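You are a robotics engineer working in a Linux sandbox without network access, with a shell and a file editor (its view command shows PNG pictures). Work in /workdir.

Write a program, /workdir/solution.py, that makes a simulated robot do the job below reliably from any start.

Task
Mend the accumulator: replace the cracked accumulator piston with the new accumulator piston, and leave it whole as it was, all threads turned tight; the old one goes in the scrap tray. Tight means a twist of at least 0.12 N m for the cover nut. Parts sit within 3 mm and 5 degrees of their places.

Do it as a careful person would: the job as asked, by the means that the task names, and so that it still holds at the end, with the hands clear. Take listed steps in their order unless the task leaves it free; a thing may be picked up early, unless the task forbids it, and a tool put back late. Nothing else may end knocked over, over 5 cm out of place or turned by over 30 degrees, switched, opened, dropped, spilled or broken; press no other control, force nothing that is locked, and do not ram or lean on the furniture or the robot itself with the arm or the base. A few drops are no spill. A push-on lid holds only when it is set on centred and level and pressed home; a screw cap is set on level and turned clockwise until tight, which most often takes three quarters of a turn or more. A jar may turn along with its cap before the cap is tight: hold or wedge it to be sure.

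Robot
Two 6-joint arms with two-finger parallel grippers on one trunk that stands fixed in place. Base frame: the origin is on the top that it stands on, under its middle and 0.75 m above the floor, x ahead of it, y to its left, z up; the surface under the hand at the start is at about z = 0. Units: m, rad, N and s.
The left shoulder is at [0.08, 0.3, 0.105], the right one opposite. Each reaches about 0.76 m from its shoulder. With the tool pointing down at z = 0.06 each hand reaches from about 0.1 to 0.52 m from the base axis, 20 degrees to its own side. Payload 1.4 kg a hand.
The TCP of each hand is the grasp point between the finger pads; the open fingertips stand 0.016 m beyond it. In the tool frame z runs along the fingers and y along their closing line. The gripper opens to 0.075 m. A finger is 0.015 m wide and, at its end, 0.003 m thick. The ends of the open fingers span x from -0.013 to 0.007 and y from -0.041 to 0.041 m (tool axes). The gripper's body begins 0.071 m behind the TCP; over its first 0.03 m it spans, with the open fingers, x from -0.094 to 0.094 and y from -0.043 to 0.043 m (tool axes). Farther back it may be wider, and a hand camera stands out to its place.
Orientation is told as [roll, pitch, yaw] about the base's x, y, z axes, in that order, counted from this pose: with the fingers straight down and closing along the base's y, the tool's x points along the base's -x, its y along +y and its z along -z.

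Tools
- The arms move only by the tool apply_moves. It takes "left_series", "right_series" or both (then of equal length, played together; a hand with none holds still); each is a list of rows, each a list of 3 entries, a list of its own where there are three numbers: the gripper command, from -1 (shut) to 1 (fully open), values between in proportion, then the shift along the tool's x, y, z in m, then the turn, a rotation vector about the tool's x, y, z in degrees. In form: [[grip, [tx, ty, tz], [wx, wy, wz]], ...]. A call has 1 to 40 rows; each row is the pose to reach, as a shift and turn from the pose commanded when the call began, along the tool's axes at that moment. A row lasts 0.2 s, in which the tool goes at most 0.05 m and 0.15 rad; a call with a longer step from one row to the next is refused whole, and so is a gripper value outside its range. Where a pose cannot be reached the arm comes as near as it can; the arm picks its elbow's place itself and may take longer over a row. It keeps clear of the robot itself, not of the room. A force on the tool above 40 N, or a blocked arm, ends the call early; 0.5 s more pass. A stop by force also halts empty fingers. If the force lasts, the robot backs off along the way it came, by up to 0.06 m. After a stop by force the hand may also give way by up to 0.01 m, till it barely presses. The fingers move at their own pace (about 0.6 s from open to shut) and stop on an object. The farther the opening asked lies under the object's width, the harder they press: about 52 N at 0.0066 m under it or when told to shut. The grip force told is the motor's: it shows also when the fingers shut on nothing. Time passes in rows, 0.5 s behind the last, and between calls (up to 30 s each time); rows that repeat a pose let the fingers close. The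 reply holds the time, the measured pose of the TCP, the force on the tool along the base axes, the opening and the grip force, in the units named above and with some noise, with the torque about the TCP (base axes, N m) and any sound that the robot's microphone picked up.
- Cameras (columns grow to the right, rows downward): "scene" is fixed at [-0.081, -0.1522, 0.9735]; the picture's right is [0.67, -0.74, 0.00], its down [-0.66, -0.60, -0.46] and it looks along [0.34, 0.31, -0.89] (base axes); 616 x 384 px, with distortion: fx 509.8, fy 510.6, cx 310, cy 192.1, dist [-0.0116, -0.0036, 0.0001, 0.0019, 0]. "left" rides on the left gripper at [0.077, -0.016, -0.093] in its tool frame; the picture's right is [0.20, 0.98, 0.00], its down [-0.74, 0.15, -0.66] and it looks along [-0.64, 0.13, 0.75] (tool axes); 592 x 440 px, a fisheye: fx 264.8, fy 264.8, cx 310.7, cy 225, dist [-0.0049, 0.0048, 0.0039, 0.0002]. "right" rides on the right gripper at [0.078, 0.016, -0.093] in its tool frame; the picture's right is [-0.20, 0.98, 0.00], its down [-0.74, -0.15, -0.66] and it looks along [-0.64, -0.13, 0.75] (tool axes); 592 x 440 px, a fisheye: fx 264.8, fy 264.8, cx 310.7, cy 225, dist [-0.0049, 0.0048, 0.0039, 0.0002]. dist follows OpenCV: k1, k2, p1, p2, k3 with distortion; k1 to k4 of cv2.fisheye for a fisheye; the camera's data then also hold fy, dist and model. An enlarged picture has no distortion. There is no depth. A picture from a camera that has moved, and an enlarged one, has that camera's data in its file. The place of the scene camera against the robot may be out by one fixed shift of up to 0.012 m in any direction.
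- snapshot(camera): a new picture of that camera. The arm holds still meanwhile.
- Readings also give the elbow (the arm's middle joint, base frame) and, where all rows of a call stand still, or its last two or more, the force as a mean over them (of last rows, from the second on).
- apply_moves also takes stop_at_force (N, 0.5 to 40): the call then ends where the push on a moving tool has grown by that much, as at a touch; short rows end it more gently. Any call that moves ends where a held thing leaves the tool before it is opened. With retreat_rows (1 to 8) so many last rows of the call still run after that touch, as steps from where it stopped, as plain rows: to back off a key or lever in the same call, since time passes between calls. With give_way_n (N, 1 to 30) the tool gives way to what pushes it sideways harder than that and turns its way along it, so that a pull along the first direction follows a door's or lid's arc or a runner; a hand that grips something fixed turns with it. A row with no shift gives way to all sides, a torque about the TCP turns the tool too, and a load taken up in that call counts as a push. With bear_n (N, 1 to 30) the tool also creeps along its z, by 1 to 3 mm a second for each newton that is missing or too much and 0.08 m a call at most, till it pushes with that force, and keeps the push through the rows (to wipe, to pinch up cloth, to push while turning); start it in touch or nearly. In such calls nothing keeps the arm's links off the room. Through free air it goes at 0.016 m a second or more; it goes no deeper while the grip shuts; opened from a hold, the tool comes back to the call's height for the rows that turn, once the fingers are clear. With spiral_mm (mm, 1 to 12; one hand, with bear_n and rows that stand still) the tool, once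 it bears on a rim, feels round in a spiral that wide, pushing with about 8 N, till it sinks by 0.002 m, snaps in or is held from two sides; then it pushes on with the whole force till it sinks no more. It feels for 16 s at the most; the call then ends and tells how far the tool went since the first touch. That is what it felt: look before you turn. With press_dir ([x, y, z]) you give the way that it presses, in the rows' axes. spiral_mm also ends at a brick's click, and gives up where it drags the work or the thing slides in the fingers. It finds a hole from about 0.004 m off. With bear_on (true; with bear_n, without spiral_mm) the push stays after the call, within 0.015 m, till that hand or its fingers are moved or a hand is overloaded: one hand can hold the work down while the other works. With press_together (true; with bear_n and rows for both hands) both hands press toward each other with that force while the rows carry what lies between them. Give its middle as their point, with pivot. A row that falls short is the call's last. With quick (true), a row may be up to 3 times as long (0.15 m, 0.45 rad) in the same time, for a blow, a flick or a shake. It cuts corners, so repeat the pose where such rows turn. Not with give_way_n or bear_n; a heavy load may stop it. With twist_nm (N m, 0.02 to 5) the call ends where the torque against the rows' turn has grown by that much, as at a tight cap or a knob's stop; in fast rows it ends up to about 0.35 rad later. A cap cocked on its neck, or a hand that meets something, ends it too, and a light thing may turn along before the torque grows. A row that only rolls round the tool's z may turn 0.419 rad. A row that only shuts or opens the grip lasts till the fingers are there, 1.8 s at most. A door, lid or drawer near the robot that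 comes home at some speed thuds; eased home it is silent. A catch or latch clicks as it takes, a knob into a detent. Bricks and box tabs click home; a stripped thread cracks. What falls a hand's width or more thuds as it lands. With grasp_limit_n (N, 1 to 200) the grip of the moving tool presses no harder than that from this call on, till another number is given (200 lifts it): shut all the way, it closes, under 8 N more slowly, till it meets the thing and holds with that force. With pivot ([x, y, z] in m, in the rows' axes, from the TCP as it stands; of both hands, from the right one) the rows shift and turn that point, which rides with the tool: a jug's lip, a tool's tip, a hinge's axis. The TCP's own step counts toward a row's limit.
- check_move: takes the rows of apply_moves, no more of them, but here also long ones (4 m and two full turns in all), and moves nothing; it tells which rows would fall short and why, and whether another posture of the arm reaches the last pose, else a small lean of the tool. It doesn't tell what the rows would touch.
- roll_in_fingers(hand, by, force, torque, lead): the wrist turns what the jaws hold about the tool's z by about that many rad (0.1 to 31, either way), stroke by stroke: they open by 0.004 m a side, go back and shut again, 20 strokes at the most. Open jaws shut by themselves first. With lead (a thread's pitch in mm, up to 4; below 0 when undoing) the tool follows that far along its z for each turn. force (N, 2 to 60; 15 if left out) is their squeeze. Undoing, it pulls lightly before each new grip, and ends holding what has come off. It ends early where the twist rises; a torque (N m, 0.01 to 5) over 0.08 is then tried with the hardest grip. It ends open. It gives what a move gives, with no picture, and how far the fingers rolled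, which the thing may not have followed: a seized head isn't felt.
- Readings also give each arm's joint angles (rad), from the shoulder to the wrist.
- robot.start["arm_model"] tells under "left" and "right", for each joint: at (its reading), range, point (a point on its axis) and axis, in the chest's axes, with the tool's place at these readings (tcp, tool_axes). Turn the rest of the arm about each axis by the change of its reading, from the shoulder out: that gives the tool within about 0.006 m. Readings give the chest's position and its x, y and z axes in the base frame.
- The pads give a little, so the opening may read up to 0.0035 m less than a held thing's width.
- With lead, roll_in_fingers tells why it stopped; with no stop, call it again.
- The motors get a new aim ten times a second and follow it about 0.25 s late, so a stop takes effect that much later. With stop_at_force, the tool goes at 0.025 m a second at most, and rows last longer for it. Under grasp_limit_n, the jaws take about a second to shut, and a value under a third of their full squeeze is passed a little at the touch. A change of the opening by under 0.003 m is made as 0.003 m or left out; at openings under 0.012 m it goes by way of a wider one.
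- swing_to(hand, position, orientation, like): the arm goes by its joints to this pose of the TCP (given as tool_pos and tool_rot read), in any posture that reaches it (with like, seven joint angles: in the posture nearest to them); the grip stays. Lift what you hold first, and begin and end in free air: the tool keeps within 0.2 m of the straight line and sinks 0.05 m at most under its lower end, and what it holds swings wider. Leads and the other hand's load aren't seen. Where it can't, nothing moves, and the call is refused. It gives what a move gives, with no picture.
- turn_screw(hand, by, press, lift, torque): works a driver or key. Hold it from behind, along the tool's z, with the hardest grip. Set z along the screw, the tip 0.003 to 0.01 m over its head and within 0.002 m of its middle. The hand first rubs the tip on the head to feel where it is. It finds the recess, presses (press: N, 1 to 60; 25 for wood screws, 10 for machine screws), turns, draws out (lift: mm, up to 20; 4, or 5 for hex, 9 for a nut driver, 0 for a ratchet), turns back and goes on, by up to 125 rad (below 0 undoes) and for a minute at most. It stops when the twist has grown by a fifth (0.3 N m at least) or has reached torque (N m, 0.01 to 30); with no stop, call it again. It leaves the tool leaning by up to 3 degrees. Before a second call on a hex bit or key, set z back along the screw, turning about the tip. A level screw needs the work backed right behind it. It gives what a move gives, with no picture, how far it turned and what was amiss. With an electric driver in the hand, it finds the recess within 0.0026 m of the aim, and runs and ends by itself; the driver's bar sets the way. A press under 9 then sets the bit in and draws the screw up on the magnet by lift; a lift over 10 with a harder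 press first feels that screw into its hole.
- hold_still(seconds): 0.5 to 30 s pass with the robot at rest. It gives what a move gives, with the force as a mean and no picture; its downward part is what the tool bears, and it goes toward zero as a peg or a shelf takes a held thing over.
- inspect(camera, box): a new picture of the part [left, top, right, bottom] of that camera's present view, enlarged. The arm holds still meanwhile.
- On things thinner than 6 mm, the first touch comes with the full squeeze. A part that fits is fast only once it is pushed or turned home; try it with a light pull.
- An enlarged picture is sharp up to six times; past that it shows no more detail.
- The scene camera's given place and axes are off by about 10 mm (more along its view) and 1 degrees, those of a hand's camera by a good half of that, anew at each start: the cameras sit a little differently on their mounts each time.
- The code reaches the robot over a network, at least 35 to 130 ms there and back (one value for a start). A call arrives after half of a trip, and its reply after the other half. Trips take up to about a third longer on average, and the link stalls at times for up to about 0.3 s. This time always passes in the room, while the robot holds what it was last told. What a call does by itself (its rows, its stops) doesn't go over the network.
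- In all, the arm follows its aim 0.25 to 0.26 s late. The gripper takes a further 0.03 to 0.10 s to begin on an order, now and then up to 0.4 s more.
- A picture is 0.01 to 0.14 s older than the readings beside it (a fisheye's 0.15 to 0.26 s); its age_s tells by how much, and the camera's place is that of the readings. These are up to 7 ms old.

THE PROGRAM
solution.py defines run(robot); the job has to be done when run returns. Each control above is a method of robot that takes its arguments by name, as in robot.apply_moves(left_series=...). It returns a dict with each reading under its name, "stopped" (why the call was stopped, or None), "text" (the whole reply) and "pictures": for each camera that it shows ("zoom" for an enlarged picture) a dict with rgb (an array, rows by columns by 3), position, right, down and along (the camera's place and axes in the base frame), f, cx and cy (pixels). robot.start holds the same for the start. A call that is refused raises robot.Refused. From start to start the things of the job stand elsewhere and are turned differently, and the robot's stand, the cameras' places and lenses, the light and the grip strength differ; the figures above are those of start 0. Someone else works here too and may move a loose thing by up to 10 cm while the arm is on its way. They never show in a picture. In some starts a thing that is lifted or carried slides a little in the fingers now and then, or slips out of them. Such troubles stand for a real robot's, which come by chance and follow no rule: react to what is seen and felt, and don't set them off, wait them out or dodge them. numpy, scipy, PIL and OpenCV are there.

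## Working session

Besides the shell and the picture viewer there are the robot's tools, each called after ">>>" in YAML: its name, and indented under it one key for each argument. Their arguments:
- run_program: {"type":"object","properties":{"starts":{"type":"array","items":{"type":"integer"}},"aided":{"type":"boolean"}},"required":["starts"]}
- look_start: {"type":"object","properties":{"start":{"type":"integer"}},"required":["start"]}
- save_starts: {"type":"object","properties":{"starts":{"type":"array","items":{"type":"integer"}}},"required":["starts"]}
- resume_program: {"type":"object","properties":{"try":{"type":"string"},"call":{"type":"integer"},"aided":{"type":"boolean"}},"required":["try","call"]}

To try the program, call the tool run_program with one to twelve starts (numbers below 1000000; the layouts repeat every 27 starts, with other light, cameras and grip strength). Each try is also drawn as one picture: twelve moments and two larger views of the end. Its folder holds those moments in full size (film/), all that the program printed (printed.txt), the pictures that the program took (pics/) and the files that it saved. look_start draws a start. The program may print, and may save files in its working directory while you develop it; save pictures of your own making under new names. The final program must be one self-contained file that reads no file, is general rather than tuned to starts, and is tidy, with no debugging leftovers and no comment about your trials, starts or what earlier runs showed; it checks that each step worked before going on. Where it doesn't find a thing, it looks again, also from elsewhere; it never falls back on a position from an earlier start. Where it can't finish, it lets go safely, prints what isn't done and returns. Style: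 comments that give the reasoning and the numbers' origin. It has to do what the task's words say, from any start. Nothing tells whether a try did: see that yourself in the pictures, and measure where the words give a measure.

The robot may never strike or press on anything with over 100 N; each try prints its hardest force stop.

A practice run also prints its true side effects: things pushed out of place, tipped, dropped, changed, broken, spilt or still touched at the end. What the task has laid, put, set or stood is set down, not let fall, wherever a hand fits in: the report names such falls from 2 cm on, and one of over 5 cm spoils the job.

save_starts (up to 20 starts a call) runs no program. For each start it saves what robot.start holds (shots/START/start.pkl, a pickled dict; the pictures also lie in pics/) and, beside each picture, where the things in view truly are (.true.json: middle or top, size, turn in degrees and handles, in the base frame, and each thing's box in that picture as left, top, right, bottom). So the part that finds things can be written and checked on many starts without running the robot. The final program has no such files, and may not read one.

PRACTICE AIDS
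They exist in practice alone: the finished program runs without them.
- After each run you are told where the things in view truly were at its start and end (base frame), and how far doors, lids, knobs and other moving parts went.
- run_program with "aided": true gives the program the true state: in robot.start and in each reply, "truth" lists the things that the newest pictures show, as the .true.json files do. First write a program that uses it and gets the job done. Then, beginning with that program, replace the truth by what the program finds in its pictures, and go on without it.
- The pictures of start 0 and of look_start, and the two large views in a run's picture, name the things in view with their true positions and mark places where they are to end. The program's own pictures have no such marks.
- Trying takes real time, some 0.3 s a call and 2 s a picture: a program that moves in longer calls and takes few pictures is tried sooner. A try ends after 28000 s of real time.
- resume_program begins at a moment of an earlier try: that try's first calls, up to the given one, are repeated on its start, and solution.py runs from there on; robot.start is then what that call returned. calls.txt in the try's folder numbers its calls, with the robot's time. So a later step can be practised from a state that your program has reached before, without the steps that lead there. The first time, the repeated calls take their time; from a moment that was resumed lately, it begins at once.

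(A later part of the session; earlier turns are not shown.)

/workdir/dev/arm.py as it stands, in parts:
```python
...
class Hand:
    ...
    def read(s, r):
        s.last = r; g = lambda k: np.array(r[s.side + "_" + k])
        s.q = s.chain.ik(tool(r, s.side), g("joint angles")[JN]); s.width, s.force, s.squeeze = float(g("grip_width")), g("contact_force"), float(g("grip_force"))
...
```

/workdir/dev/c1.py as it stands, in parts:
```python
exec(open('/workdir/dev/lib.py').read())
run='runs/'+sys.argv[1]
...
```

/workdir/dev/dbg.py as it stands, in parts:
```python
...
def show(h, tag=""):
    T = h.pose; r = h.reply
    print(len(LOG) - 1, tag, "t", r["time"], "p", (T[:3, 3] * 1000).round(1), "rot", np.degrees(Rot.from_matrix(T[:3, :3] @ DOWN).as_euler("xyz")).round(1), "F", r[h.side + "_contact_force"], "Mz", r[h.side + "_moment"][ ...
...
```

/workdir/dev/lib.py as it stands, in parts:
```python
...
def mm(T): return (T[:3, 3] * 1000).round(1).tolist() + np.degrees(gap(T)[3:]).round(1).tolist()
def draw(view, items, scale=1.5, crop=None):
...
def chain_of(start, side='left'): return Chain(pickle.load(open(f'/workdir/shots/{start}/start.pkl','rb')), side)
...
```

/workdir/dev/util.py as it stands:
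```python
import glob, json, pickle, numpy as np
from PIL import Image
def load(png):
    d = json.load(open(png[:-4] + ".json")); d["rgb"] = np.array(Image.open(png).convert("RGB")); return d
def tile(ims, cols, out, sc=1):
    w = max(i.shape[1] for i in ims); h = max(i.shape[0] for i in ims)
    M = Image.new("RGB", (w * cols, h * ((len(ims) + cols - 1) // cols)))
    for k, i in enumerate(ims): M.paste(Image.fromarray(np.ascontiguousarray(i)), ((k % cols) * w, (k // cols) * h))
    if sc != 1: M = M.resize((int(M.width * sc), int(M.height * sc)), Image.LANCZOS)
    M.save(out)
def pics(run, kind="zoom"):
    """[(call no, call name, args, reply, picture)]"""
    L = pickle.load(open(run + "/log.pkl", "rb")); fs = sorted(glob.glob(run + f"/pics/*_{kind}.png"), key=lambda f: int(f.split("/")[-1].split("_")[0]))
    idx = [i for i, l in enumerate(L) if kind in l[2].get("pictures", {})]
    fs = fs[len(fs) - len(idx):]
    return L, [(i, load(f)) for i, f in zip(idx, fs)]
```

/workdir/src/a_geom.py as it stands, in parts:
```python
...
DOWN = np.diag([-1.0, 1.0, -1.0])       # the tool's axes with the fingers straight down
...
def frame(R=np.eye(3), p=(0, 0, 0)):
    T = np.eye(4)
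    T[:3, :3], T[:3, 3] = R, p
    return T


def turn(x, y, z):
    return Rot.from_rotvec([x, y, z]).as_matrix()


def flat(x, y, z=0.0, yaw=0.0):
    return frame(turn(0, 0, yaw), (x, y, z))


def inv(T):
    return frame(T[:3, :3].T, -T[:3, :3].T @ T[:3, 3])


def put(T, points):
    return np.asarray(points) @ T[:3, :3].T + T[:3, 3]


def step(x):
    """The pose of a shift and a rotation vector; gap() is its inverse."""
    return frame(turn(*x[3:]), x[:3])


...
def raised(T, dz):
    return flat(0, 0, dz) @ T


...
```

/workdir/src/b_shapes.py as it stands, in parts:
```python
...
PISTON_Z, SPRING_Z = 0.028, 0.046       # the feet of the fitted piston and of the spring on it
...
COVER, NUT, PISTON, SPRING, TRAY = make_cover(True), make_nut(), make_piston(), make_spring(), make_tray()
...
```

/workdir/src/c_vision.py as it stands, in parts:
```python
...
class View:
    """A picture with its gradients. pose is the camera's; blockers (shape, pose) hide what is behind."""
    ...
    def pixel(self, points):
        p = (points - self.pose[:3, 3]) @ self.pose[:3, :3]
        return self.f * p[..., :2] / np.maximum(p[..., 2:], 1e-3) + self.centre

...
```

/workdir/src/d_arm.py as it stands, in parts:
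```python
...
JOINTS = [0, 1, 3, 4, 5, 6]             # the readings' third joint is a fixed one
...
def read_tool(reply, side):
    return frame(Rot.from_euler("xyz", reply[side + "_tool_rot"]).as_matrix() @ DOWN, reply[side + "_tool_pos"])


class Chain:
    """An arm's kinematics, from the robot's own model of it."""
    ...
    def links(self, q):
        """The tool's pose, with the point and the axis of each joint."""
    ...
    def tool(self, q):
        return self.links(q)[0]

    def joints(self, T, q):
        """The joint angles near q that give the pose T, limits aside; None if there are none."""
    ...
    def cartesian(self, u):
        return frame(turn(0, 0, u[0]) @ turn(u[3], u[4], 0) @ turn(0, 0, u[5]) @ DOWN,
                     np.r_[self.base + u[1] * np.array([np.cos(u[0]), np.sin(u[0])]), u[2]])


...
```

```bash
cd /workdir && awk '/== take cover t/{n++} n>=1' runs/021_start19/trace.txt | cut -c1-130
```

```text
318 == take cover t 519.7
323       sight 0.63 6.5 -3.0 2.5 0.1 -0.2 1.2
326       sight 0.65 -2.2 1.7 -0.4 0.0 0.0 0.6
329    shut cover 0.0372 58.0
330 == put cover t 533.8
332          true accumulator cover [405, -359, 126] -155.0 2
332    place bare 0.99
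335          true accumulator cover [403, -354, 49] -154.0 1
335       held cover 0.69 -1.1 -0.0 27.4 -0.2 0.0 55.7
337    set down 0.004 short 1.0 [0.7, -0.2, 3.4]
338    set down 0.009 short 5.6 [2.3, -0.5, 3.0]
342          true accumulator cover [405, -354, 15] -154.0 0
342       spot cover 10 0.78 404.7 -340.1 -3.0 -1.1 0.4 -62.2
342 == take spring t 548.5
347          true cracked accumulator piston [235, -20, 50] -90.0 0
347          true narrow spring [235, -20, 61] -90.0 0
347       sight 0.76 1.5 -2.0 0.5 -0.1 -0.0 -0.5
349       sight 0.72 -0.8 2.0 -0.9 0.2 0.1 0.2
352    shut spring 0.0226 58.0
353 == put spring t 563.2
355          true narrow spring [217, -143, 126] -103.0 0
355    place bare 1.00
358          true narrow spring [220, -141, 43] -103.0 1
358       held spring 0.61 0.8 -0.6 30.6 0.2 0.8 55.0
360    set down 0.004 short 0.2 [-0.5, 1.1, 4.8]
361    set down 0.009 short 5.0 [0.0, -0.6, 8.3]
365          true narrow spring [220, -141, 15] -103.0 0
365       spot spring 10 0.90 226.2 -142.4 -1.4 -0.5 0.3 -11.9
365 == take cracked piston t 576.4
371       sight 0.79 -0.9 -0.9 0.7 -0.1 -0.1 0.1
374       sight 0.72 -0.4 0.5 -0.2 -0.1 -0.0 0.0
377    shut cracked piston 0.0146 58.2
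378 == put cracked piston t 591.5
381          true cracked accumulator piston [327, -203, 123] -128.0 1
381       spot scrap tray 20 0.83 328.7 -200.9 -2.7 -0.0 -0.1 -88.3
384          true cracked accumulator piston [319, -203, 85] -127.0 0
384       spot scrap tray 20 0.85 330.7 -198.8 -3.6 -0.5 0.3 -88.4
387          true cracked accumulator piston [322, -199, 54] -126.0 0
387       held cracked piston 0.64 -1.2 -0.1 43.4 -0.3 -0.4 55.8
389    set down 0.004 short 4.1 [0.6, -0.5, 5.1]
393          true cracked accumulator piston [322, -200, 26] -126.0 0
393 == take new piston t 608.2
397       spot new piston 20 0.79 127.0 -46.1 -0.1 0.1 0.0 0.4
402       spot new piston 15 0.83 124.7 -46.7 -0.4 0.0 0.1 0.4
405       spot new piston 5 0.81 124.6 -46.4 0.5 0.4 0.1 0.4
408    shut new piston 0.0146 57.9
409 == put new piston t 627.3
412          true new accumulator piston [235, -20, 117] -32.0 1
412       sight 0.75 0.4 -0.1 0.2 0.1 0.2 0.1
412       held new piston 0.63 -0.4 0.0 45.2 -0.1 0.3 74.7
415          true new accumulator piston [234, -22, 78] -31.0 0
415       sight 0.76 0.4 0.5 -0.1 0.1 -0.1 -0.2
415       held new piston 0.64 -0.3 -0.1 45.2 0.1 0.3 74.7
415    off [-0.6 -1.5 -0.1]
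418          true new accumulator piston [234, -19, 77] -32.0 0
418       sight 0.76 -0.9 -0.9 0.5 -0.2 -0.0 0.0
418       held new piston 0.64 -0.4 -0.0 45.3 -0.1 0.3 74.7
418    off [-0.2  1.1 -0.6]
421          true new accumulator piston [234, -21, 78] -32.0 0
421       sight 0.78 -0.8 0.7 0.1 0.1 0.2 0.1
421       held new piston 0.61 -0.5 -0.0 45.4 -0.1 0.3 74.7
421    off [-1.  -0.4 -0.1]
424          true new accumulator piston [233, -20, 78] -32.0 0
424       sight 0.77 0.7 -1.2 -0.5 -0.2 -0.2 -0.1
424       held new piston 0.63 -0.4 0.0 45.4 -0.1 0.4 74.7
424    off [-1.6  0.9  0. ]
425    entered to 5.6 [2.3, 4.6, 1.0]
427          true new accumulator piston [234, -20, 50] -32.0 0
427       sight 0.74 0.4 1.3 -0.4 0.3 -0.1 -0.0
427       held new piston 0.25 0.3 0.1 44.8 0.3 0.9 74.7
427    above its seat -0.8 [0.2, 0.0, 4.0]
431          true new accumulator piston [235, -20, 50] -32.0 0
431       sight 0.75 -0.3 -2.1 1.1 -0.2 0.3 -0.0
431       seat new piston 0.25 -0.1 0.1 -0.7 -0.1 -0.0 -0.0
431 NOT SEEN SEATED
431 == take spring t 652.3
435       spot spring 20 0.97 231.5 -141.2 -4.5 -0.5 0.1 -11.9
440          true narrow spring [226, -203, 15] -103.0 0
440       spot spring 15 0.00 217.1 -156.7 -4.9 -0.5 -0.0 -11.9
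443       spot spring 20 0.00 211.9 -161.7 -4.7 -0.7 -0.1 -11.9
443       spot spring 120 0.94 237.4 -202.9 -3.9 -0.2 0.1 -11.9
448       spot spring 15 0.91 233.5 -202.7 -4.9 -0.2 1.4 -12.0
451       spot spring 5 0.90 232.6 -201.2 -4.8 -0.1 1.9 -11.9
454    shut spring 0.0228 57.6
455 == put spring t 680.2
458          true narrow spring [232, -21, 112] -45.0 2
458       sight 0.76 1.9 1.2 -0.9 0.1 -0.3 0.0
458       held spring 0.58 -2.5 -1.0 32.1 1.2 1.3 10.8
461          true narrow spring [233, -22, 92] -44.0 1
461       sight 0.76 -2.4 0.1 0.3 0.1 0.3 0.1
461       held spring 0.57 -4.0 -1.8 34.0 2.0 1.0 10.8
461    off [ 1.7  0.8 -3.9]
464          true narrow spring [231, -22, 96] -44.0 2
464       sight 0.76 1.0 1.1 -0.2 0.1 -0.1 0.1
464       held spring 0.60 -4.5 -2.1 34.3 2.4 0.5 10.8
464    off [-0.4  0.5  0. ]
467          true narrow spring [231, -22, 95] -44.0 2
467       sight 0.75 -1.1 -0.4 -0.2 -0.2 0.0 -0.3
467       held spring 0.59 -3.4 -1.6 33.3 2.0 1.1 10.8
467    off [-0.8  0.4  0.1]
470          true narrow spring [232, -23, 95] -44.0 2
470       sight 0.74 0.8 -1.0 -0.1 -0.2 -0.1 0.3
470       held spring 0.61 -6.6 -2.1 40.5 1.0 3.7 11.0
470    off [ 3.2  3.1 -7.1]
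471    entered to 3.7 [4.1, 4.6, 1.9]
473          true narrow spring [229, -27, 86] -45.0 4
473       sight 0.71 0.8 1.0 -0.7 0.1 -0.1 -0.4
473       held spring 0.62 -6.9 -2.9 41.6 1.5 4.2 11.0
473    above its seat 12.5 [1.7, 4.0, 13.5]
477          true narrow spring [229, -25, 102] -45.0 4
477       sight 0.74 0.5 0.1 1.3 0.3 0.2 -0.0
477       held spring 0.59 -7.9 -3.0 43.2 1.4 4.4 11.0
477    off [ 1.4  1.3 -2.1]
480          true narrow spring [226, -27, 105] -45.0 4
480       sight 0.72 0.9 -0.8 -0.7 -0.2 -0.2 -0.2
480       held spring 0.60 -7.5 -3.0 42.3 1.9 4.2 11.0
480    off [-1.5 -0.6  1. ]
483          true narrow spring [228, -26, 103] -45.0 4
483       sight 0.74 0.1 -0.5 0.3 0.0 0.0 -0.1
483       held spring 0.60 -7.5 -3.3 42.2 2.2 4.0 10.9
483    off [0.3 0.3 0. ]
484    entered to 3.8 [-0.5, 0.0, 3.1]
486          true narrow spring [229, -27, 86] -45.0 5
486       sight 0.71 -2.0 1.3 -0.9 -0.0 0.1 0.2
486       held spring 0.56 -9.7 -4.5 44.9 2.4 3.3 10.9
486    above its seat 9.5 [2.8, 3.1, 13.2]
490          true narrow spring [226, -27, 106] -45.0 3
490       sight 0.72 1.5 -1.1 0.7 -0.0 0.1 -0.1
490       held spring 0.61 -11.1 -5.0 46.8 2.8 3.0 10.9
490    off [ 0.3  0.8 -2.5]
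492          true narrow spring [226, -28, 108] -45.0 3
492       sight 0.73 -0.8 0.3 0.3 0.1 0.1 0.1
492       held spring 0.62 -13.2 -5.4 51.8 3.0 4.3 10.9
492    off [ 2.6  2.5 -5.1]
495          true narrow spring [224, -30, 113] -45.0 5
495       sight 0.75 -0.5 0.4 -0.4 -0.1 -0.2 0.1
495       held spring 0.62 -12.1 -5.3 50.7 3.2 5.0 10.9
495    off [-0.5 -0.4  1.4]
498          true narrow spring [224, -29, 111] -45.0 5
498       sight 0.74 0.6 1.0 0.3 0.3 -0.1 -0.1
498       held spring 0.63 -12.1 -5.2 51.2 3.0 5.7 11.0
498    off [ 0.2  0.9 -0.9]
499    entered to 4.6 [5.0, 5.5, 1.5]
501          true narrow spring [223, -32, 86] -45.0 6
501       sight 0.73 -0.1 -0.6 -0.5 -0.2 0.2 -0.1
501       held spring 0.52 -11.6 -5.3 50.5 3.0 5.9 11.0
501    above its seat 4.0 [1.9, 2.2, 9.4]
505          true narrow spring [223, -32, 111] -45.0 6
505       sight 0.77 -0.5 -0.0 -0.1 -0.1 -0.1 0.2
505       held spring 0.62 -12.8 -5.5 51.9 3.4 5.1 10.9
505    off [ 0.2  0.5 -1.4]
506    entered to 5.4 [-0.6, -0.3, 2.7]
508          true narrow spring [220, -34, 81] -45.0 5
508          true new accumulator piston [235, -19, 50] -32.0 0
508       sight 0.74 -0.3 0.6 0.3 0.2 0.1 -0.1
508       held spring 0.52 -10.9 -5.0 43.3 3.6 4.6 10.9
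508    above its seat 5.5 [-0.8, -0.6, 1.6]
512          true narrow spring [222, -28, 103] -44.0 5
512       sight 0.74 0.8 0.3 0.9 0.2 -0.1 0.1
512       held spring 0.64 -11.1 -5.2 48.9 3.1 4.5 10.9
512    off [-1.1 -0.  -7. ]
514          true narrow spring [223, -28, 110] -45.0 5
514       sight 0.75 -1.0 -2.3 -0.6 -0.6 0.1 -0.1
514       held spring 0.61 -11.7 -5.1 50.5 3.2 5.3 11.0
514    off [ 0.9  2.5 -1. ]
517          true narrow spring [221, -31, 111] -45.0 5
517       sight 0.73 0.5 0.7 -0.5 0.2 -0.0 0.1
517       held spring 0.63 -11.9 -5.4 50.5 3.5 5.3 11.0
517    off [-1.1 -0.5 -0.2]
519          true narrow spring [222, -30, 112] -44.0 5
519       sight 0.77 1.5 0.8 0.8 0.4 -0.0 -0.3
519       held spring 0.63 -13.6 -5.8 53.0 3.5 5.4 11.0
519    off [ 0.2  1.1 -2.8]
520    entered to 4.6 [3.9, 6.4, 2.9]
522       sight 0.70 -0.4 -0.5 -0.9 -0.3 -0.0 -0.0
522       held spring 0.54 -14.8 -5.8 54.2 3.5 5.3 11.0
522    above its seat 0.7 [0.4, 2.3, 6.8]
526          true narrow spring [213, -23, 63] -48.0 84
526       sight 0.79 -1.5 -1.0 0.1 -0.2 0.2 0.1
526       seat spring 0.13 -0.2 0.2 0.4 -0.1 -0.2 -0.0
526 NOT SEEN SEATED
526 == take cover t 764.1
530       spot cover 20 0.91 406.8 -341.3 -3.1 -1.0 -0.2 -62.0
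534       spot cover 15 0.82 406.2 -340.2 -3.0 -1.2 -0.1 -61.8
537       spot cover 5 0.70 405.9 -341.7 -3.0 -1.5 0.2 -62.6
540    shut cover 0.0372 57.9
541 == put cover t 783.6
544          true accumulator cover [247, -16, 109] -88.0 0
544       sight 0.55 1.6 -0.5 0.8 0.2 -0.1 -0.2
544       held cover 0.67 -0.9 -0.3 25.2 0.9 0.1 55.1
547          true accumulator cover [247, -23, 91] -90.0 1
547          true narrow spring [213, -23, 63] -58.0 86
547          true new accumulator piston [235, -20, 50] -31.0 0
547       sight 0.52 -1.6 2.1 -0.3 0.1 -0.0 0.2
547       sight 0.53 -1.6 2.1 -0.2 0.1 -0.0 0.2
548       sight 0.52 -1.5 2.2 -0.3 0.1 -0.0 0.3
548       sight 0.52 -1.5 2.2 -0.3 0.1 -0.0 0.3
549 == end t 799.3
```

```bash
cd /workdir && cat > dev/c2.py <<'E'
exec(open('/workdir/dev/lib.py').read())
run='runs/'+sys.argv[1]; a,b=int(sys.argv[2]),int(sys.argv[3]); side=sys.argv[4] if len(sys.argv)>4 else 'left'
L=pickle.load(open(run+'/log.pkl','rb'))
for i in range(a,min(b+1,len(L))):
    n,kw,r=L[i]
    if side+'_tool_pos' in r:
        rows=kw.get(side+'_series')
        print(i,n,len(rows) if rows else '',(np.array(r[side+'_tool_pos'])*1000).round(1),np.degrees(r[side+'_tool_rot']).round(1),r[side+'_contact_force'],r[side+'_moment'],r[side+'_grip_width'], r.get('stopped') or '')
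    else: print(i,n, mm(r['hand']) if 'hand' in r else '')
E
python3 dev/c2.py 021_start0 27 50
cat > dev/show.py <<'E'
exec(open('/workdir/dev/lib.py').read())
run='runs/'+sys.argv[1]; want=[int(x) for x in sys.argv[2].split(',')]
L,P=pics(run); P=dict(P)
ims=[]
for i in want:
    im=P[i]['rgb'].copy(); cv2.putText(im,str(i),(5,25),0,0.8,(0,255,0),2); ims.append(im)
tile(ims,int(sys.argv[3]) if len(sys.argv)>3 else 3,'v/show.png',float(sys.argv[4]) if len(sys.argv)>4 else 0.8)
E
python3 dev/show.py 021_start0 29,34,39
```

```text
27 check_move 
28 apply_moves 15 [280.1 128.8  86. ] [  -0.8   -2.1 -119.9] [-1.3, 0.0, 4.0] [-0.01, 0.01, 0.07] 0.0276 
29 inspect [277.9, 135.8, 87.1, -154.2, -90.4, 1.4]
30 apply_moves 3 [280.7 129.   85.4] [  -0.7   -1.8 -120. ] [-1.7, -2.5, 13.1] [-0.02, 0.05, 0.0] 0.0274 
31 apply_moves 1 [286.2 126.   85.4] [   0.8   -1.6 -120.4] [-0.8, -2.9, 12.2] [0.07, 0.21, 0.11] 0.0072 
32 apply_moves 1 [285.7 125.7  86.2] [   0.9   -1.6 -120.4] [-0.7, 0.7, -0.9] [-0.03, 0.01, 0.01] 0.0282 
33 apply_moves 2 [291.2 120.9  95.2] [   2.9   -2.3 -120.7] [-0.3, -0.1, -3.2] [0.05, -0.02, 0.04] 0.0282 
34 inspect [288.5, 127.9, 96.5, 153.9, 89.3, 0.8]
35 apply_moves 4 [295.4 116.   88.5] [   4.    -2.6 -120.7] [-1.3, -2.8, 12.8] [0.22, 0.19, 0.01] 0.0282 
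36 apply_moves 1 [284.9 122.8  87.2] [   1.1   -2.6 -120.1] [-2.7, -1.7, 14.4] [0.22, 0.04, -0.02] 0.0 
37 apply_moves 1 [296.2 115.6  88.2] [   4.3   -2.5 -120.4] [-1.5, -1.7, 13.4] [0.26, 0.12, 0.06] 0.0281 
38 apply_moves 3 [288.7 124.2  90.2] [   1.7   -2.2 -120.5] [-1.2, 0.3, -3.0] [0.0, -0.08, 0.04] 0.0279 
39 inspect [285.8, 131.2, 91.2, 154.8, 90.1, 0.5]
40 apply_moves 3 [286.6 125.1  74.4] [   0.1   -1.8 -120.5] [0.9, -0.5, 5.2] [0.05, 0.18, -0.04] 0.0279 
41 apply_moves 1 [285.9 125.9  74.8] [  -0.1   -1.7 -120.3] [1.2, -2.1, 5.9] [0.06, 0.14, -0.05] 0.0175 
42 apply_moves 12 [287.1 127.1  78.4] [-1.4  2.  57.6] [0.9, -0.2, -0.5] [-0.25, -0.33, -0.08] 0.0175 
43 apply_moves 1 [287.5 127.2  78.4] [-1.2  2.  58.7] [0.7, -1.9, -0.4] [-0.03, 0.01, -0.07] 0.0285 
44 apply_moves 13 [288.1 125.3  89.6] [   1.1   -2.1 -119.5] [5.0, -3.2, 1.9] [0.06, 0.05, 0.05] 0.0285 
45 inspect [285.5, 132.2, 90.5, 154.4, 91.6, 0.1]
46 apply_moves 3 [286.  126.9  74.9] [   0.3   -1.5 -121.6] [-0.1, 0.1, 3.1] [0.01, 0.14, 0.08] 0.0285 
47 apply_moves 1 [286.5 126.8  75.1] [   0.4   -1.4 -121.8] [-0.3, -0.3, 3.1] [-0.07, 0.01, 0.06] 0.0175 
48 apply_moves 12 [285.5 125.4  78.6] [-1.4  1.7 56.7] [1.2, -0.4, -0.1] [-0.27, -0.39, -0.07] 0.0175 
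49 apply_moves 1 [285.9 125.   78.6] [-1.3  1.7 58. ] [1.9, -0.8, 0.2] [-0.01, -0.04, -0.07] 0.0276 
50 apply_moves 13 [286.7 123.9  91.6] [   1.4   -2.  -120.6] [4.4, -3.5, 2.2] [0.05, 0.05, 0.11] 0.0276 
```

View /workdir/v/show.png

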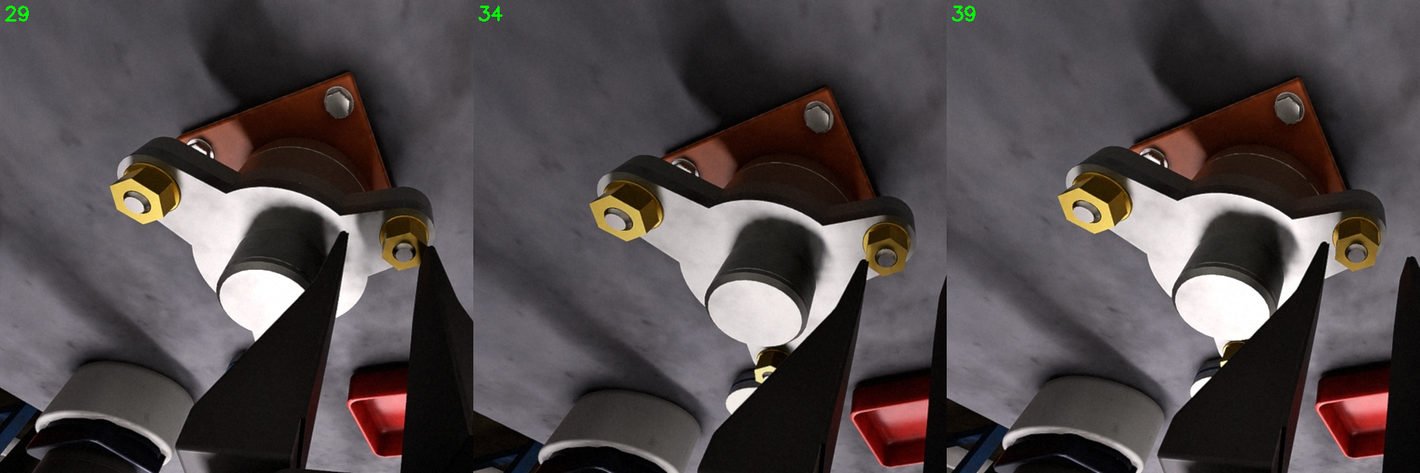

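```bash
cd /workdir && cat > dev/c3.py <<'E'
exec(open('/workdir/dev/lib.py').read())
def series(run, side):
    L=pickle.load(open('runs/'+run+'/log.pkl','rb'))
    ch=Chain(L[0][2],side)
    def qq(r): return ch.joints(read_tool(r,side), np.array(r[side+'_joint angles'])[JOINTS])
    q=qq(L[0][2]); aim=ch.tool(q); out=[]; qa=q
    for i,(n,kw,r) in enumerate(L):
        if n=='apply_moves' and side+'_series' in kw:
            rows=kw[side+'_series']; path=[]
            for g,t,w in rows:
                T=aim@step(np.r_[t,np.radians(w)]); qa=ch.joints(T,qa); path.append(qa)
            aim=T; q0=q; q=qq(r)
            out.append(dict(i=i,q=q,q0=q0,aim=qa,path=np.array(path),F=np.r_[r[side+'_contact_force'],r[side+'_moment']],w=r[side+'_grip_width']))
    return L,ch,out
if __name__=='__main__':
    L,ch,S=series(sys.argv[1],sys.argv[2])
    for s in S:
        if int(sys.argv[3])<=s['i']<=int(sys.argv[4]):
            T,P,A=ch.links(s['q']); J=np.c_[np.cross(A,T[:3,3]-P),A]
            print(s['i'],len(s['path']),'dq',((s['q']-s['q0'])*1000).round().astype(int),'aim-q',((s['aim']-s['q'])*1000).round().astype(int),'tau',(J@s['F']).round(2))
E
python3 dev/c3.py 021_start0 left 0 50
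```

```text
3 7 dq [   5   -1 -132  126   14  -19] aim-q [  9 -23 -19   8  10  -5] tau [-0.25  0.9   0.84  0.12  0.02 -0.01]
5 1 dq [ 0 -1 -6  2 -1 -2] aim-q [  9 -21 -13   5  12  -3] tau [-0.3   0.73  0.63  0.02  0.07 -0.  ]
7 1 dq [ 0  1 -2  1  0  0] aim-q [  9 -22 -11   4  12  -4] tau [-0.37  0.89  0.48 -0.26  0.09 -0.05]
9 1 dq [ 0 -1  0 -1  0  0] aim-q [  8 -21 -11   5  12  -4] tau [-0.21  0.46 -0.42 -0.85  0.03  0.01]
10 15 dq [ 811 -402  492  -97   -8   21] aim-q [  0 -26  23 -14   3   4] tau [ 0.02 -0.35 -1.5  -0.93 -0.03 -0.05]
12 6 dq [ -55   20   95 -112  -14  -30] aim-q [  1 -17   9 -10  -6  -1] tau [ 0.23  0.12 -0.31 -0.35 -0.13  0.04]
15 7 dq [ -32  195 -334  130  -12   -2] aim-q [ -1  12   0   0 -10   3] tau [ 0.14  0.73  1.99  1.22 -0.04  0.05]
18 11 dq [563 -11  13 -14   5   6] aim-q [  4 -20  15 -15  12   3] tau [-0.1  -0.34 -1.63 -1.19 -0.02 -0.05]
21 16 dq [-1106    11     2     2     5    -9] aim-q [-2 -7 -4 -1 -7  2] tau [-0.36 -0.01  0.17  0.14  0.25 -0.07]
24 11 dq [-559   -4  -15    8   -8    6] aim-q [ -1 -23  -3   3 -11  10] tau [ 0.12  0.04 -0.86 -0.9   0.02 -0.03]
26 1 dq [ 0 -2  0 -1  0  0] aim-q [ -2 -21  -3   4 -11  10] tau [-0.05  0.22 -0.85 -1.01  0.09 -0.05]
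28 15 dq [ 1155  -167   452  -256    -8 -1287] aim-q [  0  13   6 -27  10  -9] tau [ 0.15 -1.01 -0.69  0.27 -0.03  0.12]
30 3 dq [ 2  1  2 -4  6  1] aim-q [ -5  21  42 -83  21 -25] tau [ 0.84 -3.36 -3.24  0.04 -0.06  0.02]
31 1 dq [  0   0   1 -25  10  -7] aim-q [ -4  22  41 -59  11 -19] tau [ 0.69 -3.04 -3.18 -0.09 -0.06  0.07]
32 1 dq [ 2 -3  0  1  1  2] aim-q [ -7  24  41 -60  11 -21] tau [-0.05  0.24  0.48  0.22 -0.06  0.05]
33 2 dq [ -3 -12 -24  -1  -3  -8] aim-q [ -7 -13 -18   2  -7 -15] tau [ 0.04  0.89  0.87  0.07 -0.12  0.05]
35 4 dq [  2  10  16 -46   0   2] aim-q [-12  32  45 -45 -11  -2] tau [ 0.89 -3.27 -3.3  -0.07  0.02 -0.04]
36 1 dq [  2   0   3  46 -13  11] aim-q [-14  32  43 -91   1 -13] tau [ 0.88 -3.61 -3.15  0.41  0.12  0.04]
37 1 dq [ -1   0  -1 -52  15  -5] aim-q [-12  32  43 -39 -14  -8] tau [ 0.62 -3.45 -3.23  0.11  0.24  0.03]
38 3 dq [-6 -4 -5 54 -6 -9] aim-q [ -9 -10 -15  11 -10 -15] tau [ 0.1   0.76  0.98  0.19 -0.16  0.09]
40 3 dq [  2  28  33 -33  -1   1] aim-q [ -1  14  20 -25  -4  10] tau [-0.   -1.24 -1.37 -0.03  0.15 -0.08]
41 1 dq [ 0  0 -1  6  1  3] aim-q [ -2  14  22 -30  -5   6] tau [ 0.32 -1.48 -1.94 -0.36  0.06 -0.14]
42 12 dq [-314  -48   49  -17   -8 2792] aim-q [-1 -8  3  1 10 34] tau [-0.03 -0.3  -0.54 -0.62 -0.01 -0.06]
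43 1 dq [-1  1 -1  3  1 18] aim-q [ 0 -9  4 -3 10 16] tau [ 0.38  0.06 -0.34 -0.36 -0.24 -0.  ]
44 13 dq [  310    27   -86    50     6 -2799] aim-q [  7 -23  18 -13   3 -28] tau [-0.19 -0.52 -2.   -1.32  0.28 -0.21]
46 3 dq [  6  10  50 -43   7 -31] aim-q [  9  12  14 -18  13 -11] tau [-0.09 -0.7  -0.59  0.16  0.03  0.09]
47 1 dq [ 1  0  0 -1  2 -3] aim-q [  8  13  14 -17  11  -7] tau [ 0.06 -0.86 -0.79 -0.02 -0.01  0.06]
48 12 dq [-305  -37   35   -7  -10 2812] aim-q [ -2 -15   4   3   8  31] tau [-0.05 -0.48 -0.81 -0.77 -0.02 -0.03]
49 1 dq [ 1 -1  1  0  2 23] aim-q [ -3 -13   3   2   6   8] tau [-0.08 -0.15 -0.69 -0.53  0.03  0.02]
50 13 dq [  306    21   -86    53     3 -2811] aim-q [  8 -22  17 -12   3 -24] tau [-0.09 -0.59 -2.02 -1.27  0.19 -0.14]
```

```bash
cd /workdir && cat > dev/c4.py <<'E'
exec(open('/workdir/dev/c3.py').read().split("if __name__")[0])
L,ch,S=series(sys.argv[1],sys.argv[2])
base=flat(*[float(x) for x in sys.argv[3].split(',')][:2],0,np.radians(float(sys.argv[3].split(',')[2])))
rows=[]
for i,(n,kw,r) in enumerate(L):
    ns=[x for x in r.get('notes',[]) if x[0]=='sight']
    if not ns: continue
    s=[x for x in S if x['i']<i][-1]
    seen=base@ns[-1][2]; pose=base@inv(seen)@r['hand']
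    q=ch.joints(pose,s['q']); rows.append((i,s['q'],q-s['q'],s['aim']-s['q'],s['q']-s['q0'],pose,ch.tool(s['q'])))
for i,q,off,lead,dq,pose,rd in rows:
    if i>int(sys.argv[4]): print(i,'off',(off*1000).round().astype(int),'lead',(lead*1000).round().astype(int),'dq',(dq*1000).round().astype(int),'true-read',((pose-rd)[:3,3]*1000).round(1))
E
python3 dev/c4.py 021_start19 right 0.2442,-0.019,1.4 400
```

```text
412 off [ -5  -4   8 -40 -29  17] lead [ 3 -4 -6  3 -1 -8] dq [-326  279 -625  335    5    4] true-read [ 1.1  8.7 -2.4]
415 off [ -5  -2   5 -37 -29  14] lead [ 0 -2  0 -7 -3 -3] dq [-1  0  2 -2  0  1] true-read [ 0.8  8.3 -2.4]
418 off [ -7  -1   5 -41 -31  12] lead [  2 -24  -9   8  12  10] dq [ 5  0 -1  5  3  2] true-read [ 1.7  8.8 -2.8]
421 off [ -8  -4   9 -43 -28  14] lead [  2 -27   0   4 -15   8] dq [ 8  2 -4 10 -3  2] true-read [ 2.1  8.2 -3. ]
424 off [ -7  -3   6 -42 -32  13] lead [  1  14 -13  10  11   9] dq [ 5  2 -2  6  5  5] true-read [ 1.6  9.  -2.4]
427 off [ -8  -1   3 -35 -31  12] lead [  0  15  18 -18  -3   0] dq [  5   9  66 -72  -1   2] true-read [ 1.4  8.1 -1.9]
431 off [ -4  -3   8 -45 -29  15] lead [ -2 -22 -13   7  -1   0] dq [  -1  -12 -107  119    0   -1] true-read [ 1.2  9.7 -3.1]
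458 off [ -4  -3   5 -37 -32  15] lead [ -5   6 -12  10   3 -12] dq [ 566  480 -832  321   -6 -439] true-read [ 0.2  8.9 -1.7]
461 off [ -6   1   1 -37 -27  15] lead [  2 -24  10   9 -10 -11] dq [ 2 -5  6  2 -9 -8] true-read [ 2.1  9.  -2.2]
464 off [ -6  -3   5 -36 -28  17] lead [  3 -24  14 -13  -6 -10] dq [ 5 -1  0 -8  0 -4] true-read [ 1.2  8.  -1.8]
467 off [ -8  -2   4 -37 -29  10] lead [  0  15 -14   6 -14   9] dq [ 6  5 -2  0 -2  6] true-read [ 2.3  8.1 -1.7]
470 off [ -8  -3   5 -39 -32  16] lead [ 3 15 11  8  8 -7] dq [  0   2   1   6   1 -12] true-read [ 1.7  8.8 -1.6]
473 off [ -8  -5   4 -34 -34  10] lead [  1  39  46 -55   7  -7] dq [  0 -12  52 -52   2   2] true-read [ 1.1  8.  -0.5]
477 off [ -3  -4   8 -37 -28  15] lead [ -4 -24  14 -15 -12 -14] dq [-6 -4  1 -6 -2 -7] true-read [ 0.2  8.4 -1.7]
480 off [ -3  -4   5 -35 -34  10] lead [ -7  15 -14   6  12  10] dq [-3  2 -2  4  4  2] true-read [-0.2  8.8 -1. ]
483 off [ -2  -3   5 -36 -33  11] lead [-7 -9  8 10 10  9] dq [-3 -1  1  1  4  6] true-read [-0.3  9.2 -1.2]
486 off [ -8  -4   3 -34 -33   8] lead [ -3  34  44 -51   1   3] dq [  4 -11  58 -56   2   3] true-read [ 1.5  7.9 -0.2]
490 off [ -2  -5   7 -37 -32  13] lead [ -4  16 -16   8  10   9] dq [-7  1 -4  5  2  0] true-read [-0.1  9.  -1.1]
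492 off [ -3  -4   6 -37 -29  14] lead [ -6  -8 -18  11 -15 -14] dq [-4 -1 -7 11 -8 -6] true-read [ 0.4  8.9 -1.4]
495 off [ -8  -3   4 -35 -33  10] lead [ 0 18  7 13  7  9] dq [7 1 4 1 7 9] true-read [ 1.4  8.3 -0.8]
498 off [ -7  -1   2 -31 -32  10] lead [  4 -23  11 -10  10   8] dq [  5  -3  11 -11   3   7] true-read [ 1.   7.9 -0.8]
501 off [ -5  -5   5 -35 -31  10] lead [ -1  19  32 -38  -3  -2] dq [ -2  -3  77 -73  -2   3] true-read [ 0.8  8.1 -0.3]
505 off [ -9  -5   5 -35 -33  11] lead [ 4 19 11 -2 10 11] dq [6 2 2 0 5 3] true-read [ 1.4  7.9 -0.3]
508 off [ -8  -4   4 -34 -31   9] lead [ -3  23   8 -22  -7  -7] dq [  4   6  84 -79   0   2] true-read [ 1.6  7.6 -0.7]
512 off [ -7  -1   5 -34 -30  13] lead [  3 -21 -20 -11  11 -11] dq [ 7 -7  2 -5  3 -3] true-read [ 1.1  7.6 -1.5]
514 off [ -9  -5   7 -41 -34  10] lead [  1  17 -15  11   7  11] dq [  5   3 -32  29  13   6] true-read [ 1.8  8.7 -1.1]
517 off [ -8  -4   4 -36 -33  13] lead [ 3 18 10  9 10 -6] dq [ 6  9  0  6  5 -2] true-read [ 1.3  8.4 -0.5]
519 off [ -3  -3   5 -33 -29  12] lead [ -8 -25  15 -20 -17  -9] dq [-6 -1 -1 -3 -7 -9] true-read [-0.1  8.3 -1.1]
522 off [ -5  -5   4 -34 -33  10] lead [ -6  17  27 -31   6  -8] dq [ -2   3  77 -77   5  -7] true-read [ 0.4  8.3 -0.2]
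526 off [ -6  -6   7 -40 -31  11] lead [ -2  12 -10   8  -3   4] dq [   0    4 -120  117    0   -2] true-read [ 1.4  8.8 -0.4]
544 off [ -2  -2   5 -38 -31  13] lead [ -6 -13   3   1   1   9] dq [1103  -73 -182  239  -22  -30] true-read [-0.1  9.5 -2.1]
547 off [ -8  -4   6 -37 -31   9] lead [  0 -22  11 -27  -7   7] dq [ 5 -4  6 -4 -2  5] true-read [ 1.7  7.6 -1.9]
548 off [ -8  -3   6 -36 -31  11] lead [  0 -22  11 -27  -7   7] dq [ 5 -4  6 -4 -2  5] true-read [ 1.5  7.6 -1.8]
```

```bash
cd /workdir && cat > dev/c5.py <<'E'
exec(open('/workdir/dev/lib.py').read())
L,P=pics('runs/021_start19'); P=dict(P)
base=flat(0.2442,-0.019,0,np.radians(1.4))
ims=[]
def corrected(i):
    r=L[i][2]; seen=base@[x for x in r['notes'] if x[0]=='sight'][-1][2]; C=base@inv(seen)
    return C@r['view'], C@r['hand']
for i in (347,349):
    cam,h=corrected(i); v=View(P[i],cam); T=base@flat(0,0,SPRING_Z)
    ims.append(draw(v,[(SPRING,T,(0,255,0))],3,(v.pixel(put(T,SPRING.middle)),75)))
for i in (358,458):
    r=L[i][2]; v=View(P[i],r['view']); T=r['hand']@[x for x in r['notes'] if x[0].startswith('held')][-1][2]@frame(DOWN)
    s=3 if i==458 else 1.8
    ims.append(draw(v,[(SPRING,T,(0,255,0))],s,(v.pixel(put(T,SPRING.middle)),225/s)))
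for i in (448,451):
    r=L[i][2]; v=View(P[i],r['view']); T=r['notes'][-1][2]; s=2
    ims.append(draw(v,[(SPRING,T,(0,255,0))],s,(v.pixel(put(T,SPRING.middle)),225/s)))
tile(ims,3,'v/c5.png')
E
python3 dev/c5.py
```

```text
(no output)
```

View /workdir/v/c5.png

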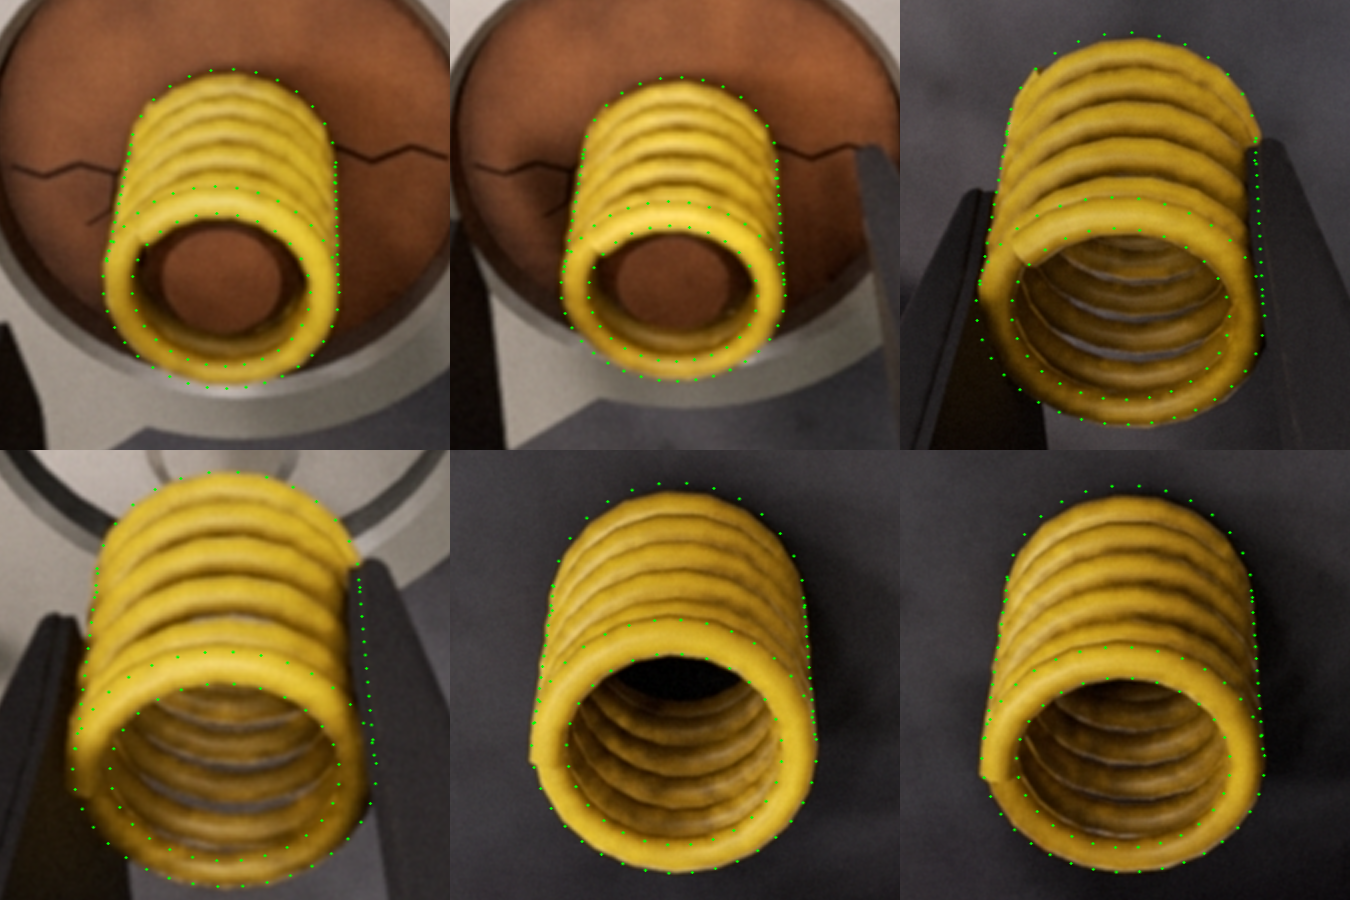

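```bash
cd /workdir && cat > dev/c6.py <<'E'
exec(open('/workdir/dev/lib.py').read())
for side in ('left','right'):
    ch=chain_of(0,side)
    for r in (0.15,0.22,0.3,0.38):
        for roll in (-1.5,0,1.5):
            u=np.r_[-0.6*(1 if side=='left' else -1),r,0.09,0,0,roll]
            g=ch.rest.copy(); g[[0,5]]=ch.axes[0,2]*u[[0,5]]*[1,-1]
            q=ch.joints(ch.cartesian(u),g); T=ch.tool(q)
            up=ch.joints(raised(T,0.007),q)-q
            out=[]
            for d in ([0.009,0.010,0.012,-0.022,0.009,0.009],[0.009,0.010,0.012,-0.022,-0.009,0.009]):
                out.append((turn(0,0,-u[0])@(ch.tool(q-d)-T)[:3,3]*1000).round(1))
            print(side,r,roll,(up*1000).round(),*out)
E
python3 dev/c6.py
```

```text
left 0.15 -1.5 [  0.  -1. -27.  28.  -0.  -0.] [-2.1  0.5  4. ] [-1.3  3.4  4.8]
left 0.15 0 [ -0.  -3. -26.  29.  -0.  -0.] [-2.   0.2  4.7] [-2.   3.2  4.8]
left 0.15 1.5 [ -0.  -1. -27.  28.   0.   0.] [-2.  -0.7  4.8] [-2.9  2.2  4. ]
left 0.22 -1.5 [  0.  -3. -25.  29.   0.  -0.] [-1.7  0.9  4.7] [-1.2  3.8  5.5]
left 0.22 0 [ -0.  -4. -24.  28.   0.  -0.] [-1.8  0.9  5.4] [-1.9  3.9  5.4]
left 0.22 1.5 [ -0.  -3. -25.  29.  -0.   0.] [-2.   0.2  5.5] [-2.6  3.1  4.7]
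left 0.3 -1.5 [  0.  -3. -24.  27.   0.  -0.] [-1.7  1.5  5.5] [-1.3  4.5  6.2]
left 0.3 0 [ -0.  -3. -24.  27.   0.  -0.] [-2.   1.6  6.2] [-2.   4.6  6.3]
left 0.3 1.5 [ -0.  -3. -24.  27.  -0.   0.] [-2.   1.   6.2] [-2.5  3.9  5.5]
left 0.38 -1.5 [  0.  -1. -26.  27.   0.  -0.] [-1.9  2.2  6.3] [-1.6  5.2  7.1]
left 0.38 0 [ -0.   2. -31.  29.   0.  -0.] [-2.4  2.3  7.1] [-2.5  5.3  7.1]
left 0.38 1.5 [ -0.  -1. -26.  27.  -0.   0.] [-2.4  1.7  7.1] [-2.7  4.7  6.3]
right 0.15 -1.5 [ -0.  -1. -27.  28.   0.   0.] [-2.   0.7  4.8] [-2.9 -2.2  4. ]
right 0.15 0 [ -0.  -3. -26.  29.  -0.  -0.] [-2.  -0.2  4.7] [-2.  -3.2  4.8]
right 0.15 1.5 [  0.  -1. -27.  28.  -0.  -0.] [-2.1 -0.5  4. ] [-1.3 -3.4  4.8]
right 0.22 -1.5 [ -0.  -3. -25.  29.  -0.   0.] [-2.  -0.2  5.5] [-2.6 -3.1  4.7]
right 0.22 0 [ -0.  -4. -24.  28.  -0.  -0.] [-1.8 -0.9  5.4] [-1.9 -3.9  5.4]
right 0.22 1.5 [  0.  -3. -25.  29.   0.  -0.] [-1.7 -0.9  4.7] [-1.2 -3.8  5.5]
right 0.3 -1.5 [ -0.  -3. -24.  27.  -0.   0.] [-2.  -1.   6.2] [-2.5 -3.9  5.5]
right 0.3 0 [ -0.  -3. -24.  27.  -0.  -0.] [-2.  -1.6  6.2] [-2.  -4.6  6.3]
right 0.3 1.5 [  0.  -3. -24.  27.   0.  -0.] [-1.7 -1.5  5.5] [-1.3 -4.5  6.2]
right 0.38 -1.5 [ -0.  -1. -26.  27.  -0.   0.] [-2.4 -1.7  7.1] [-2.7 -4.7  6.3]
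right 0.38 0 [ -0.   2. -31.  29.  -0.  -0.] [-2.4 -2.3  7.1] [-2.5 -5.3  7.1]
right 0.38 1.5 [  0.  -1. -26.  27.   0.  -0.] [-1.9 -2.2  6.3] [-1.6 -5.2  7.1]
```

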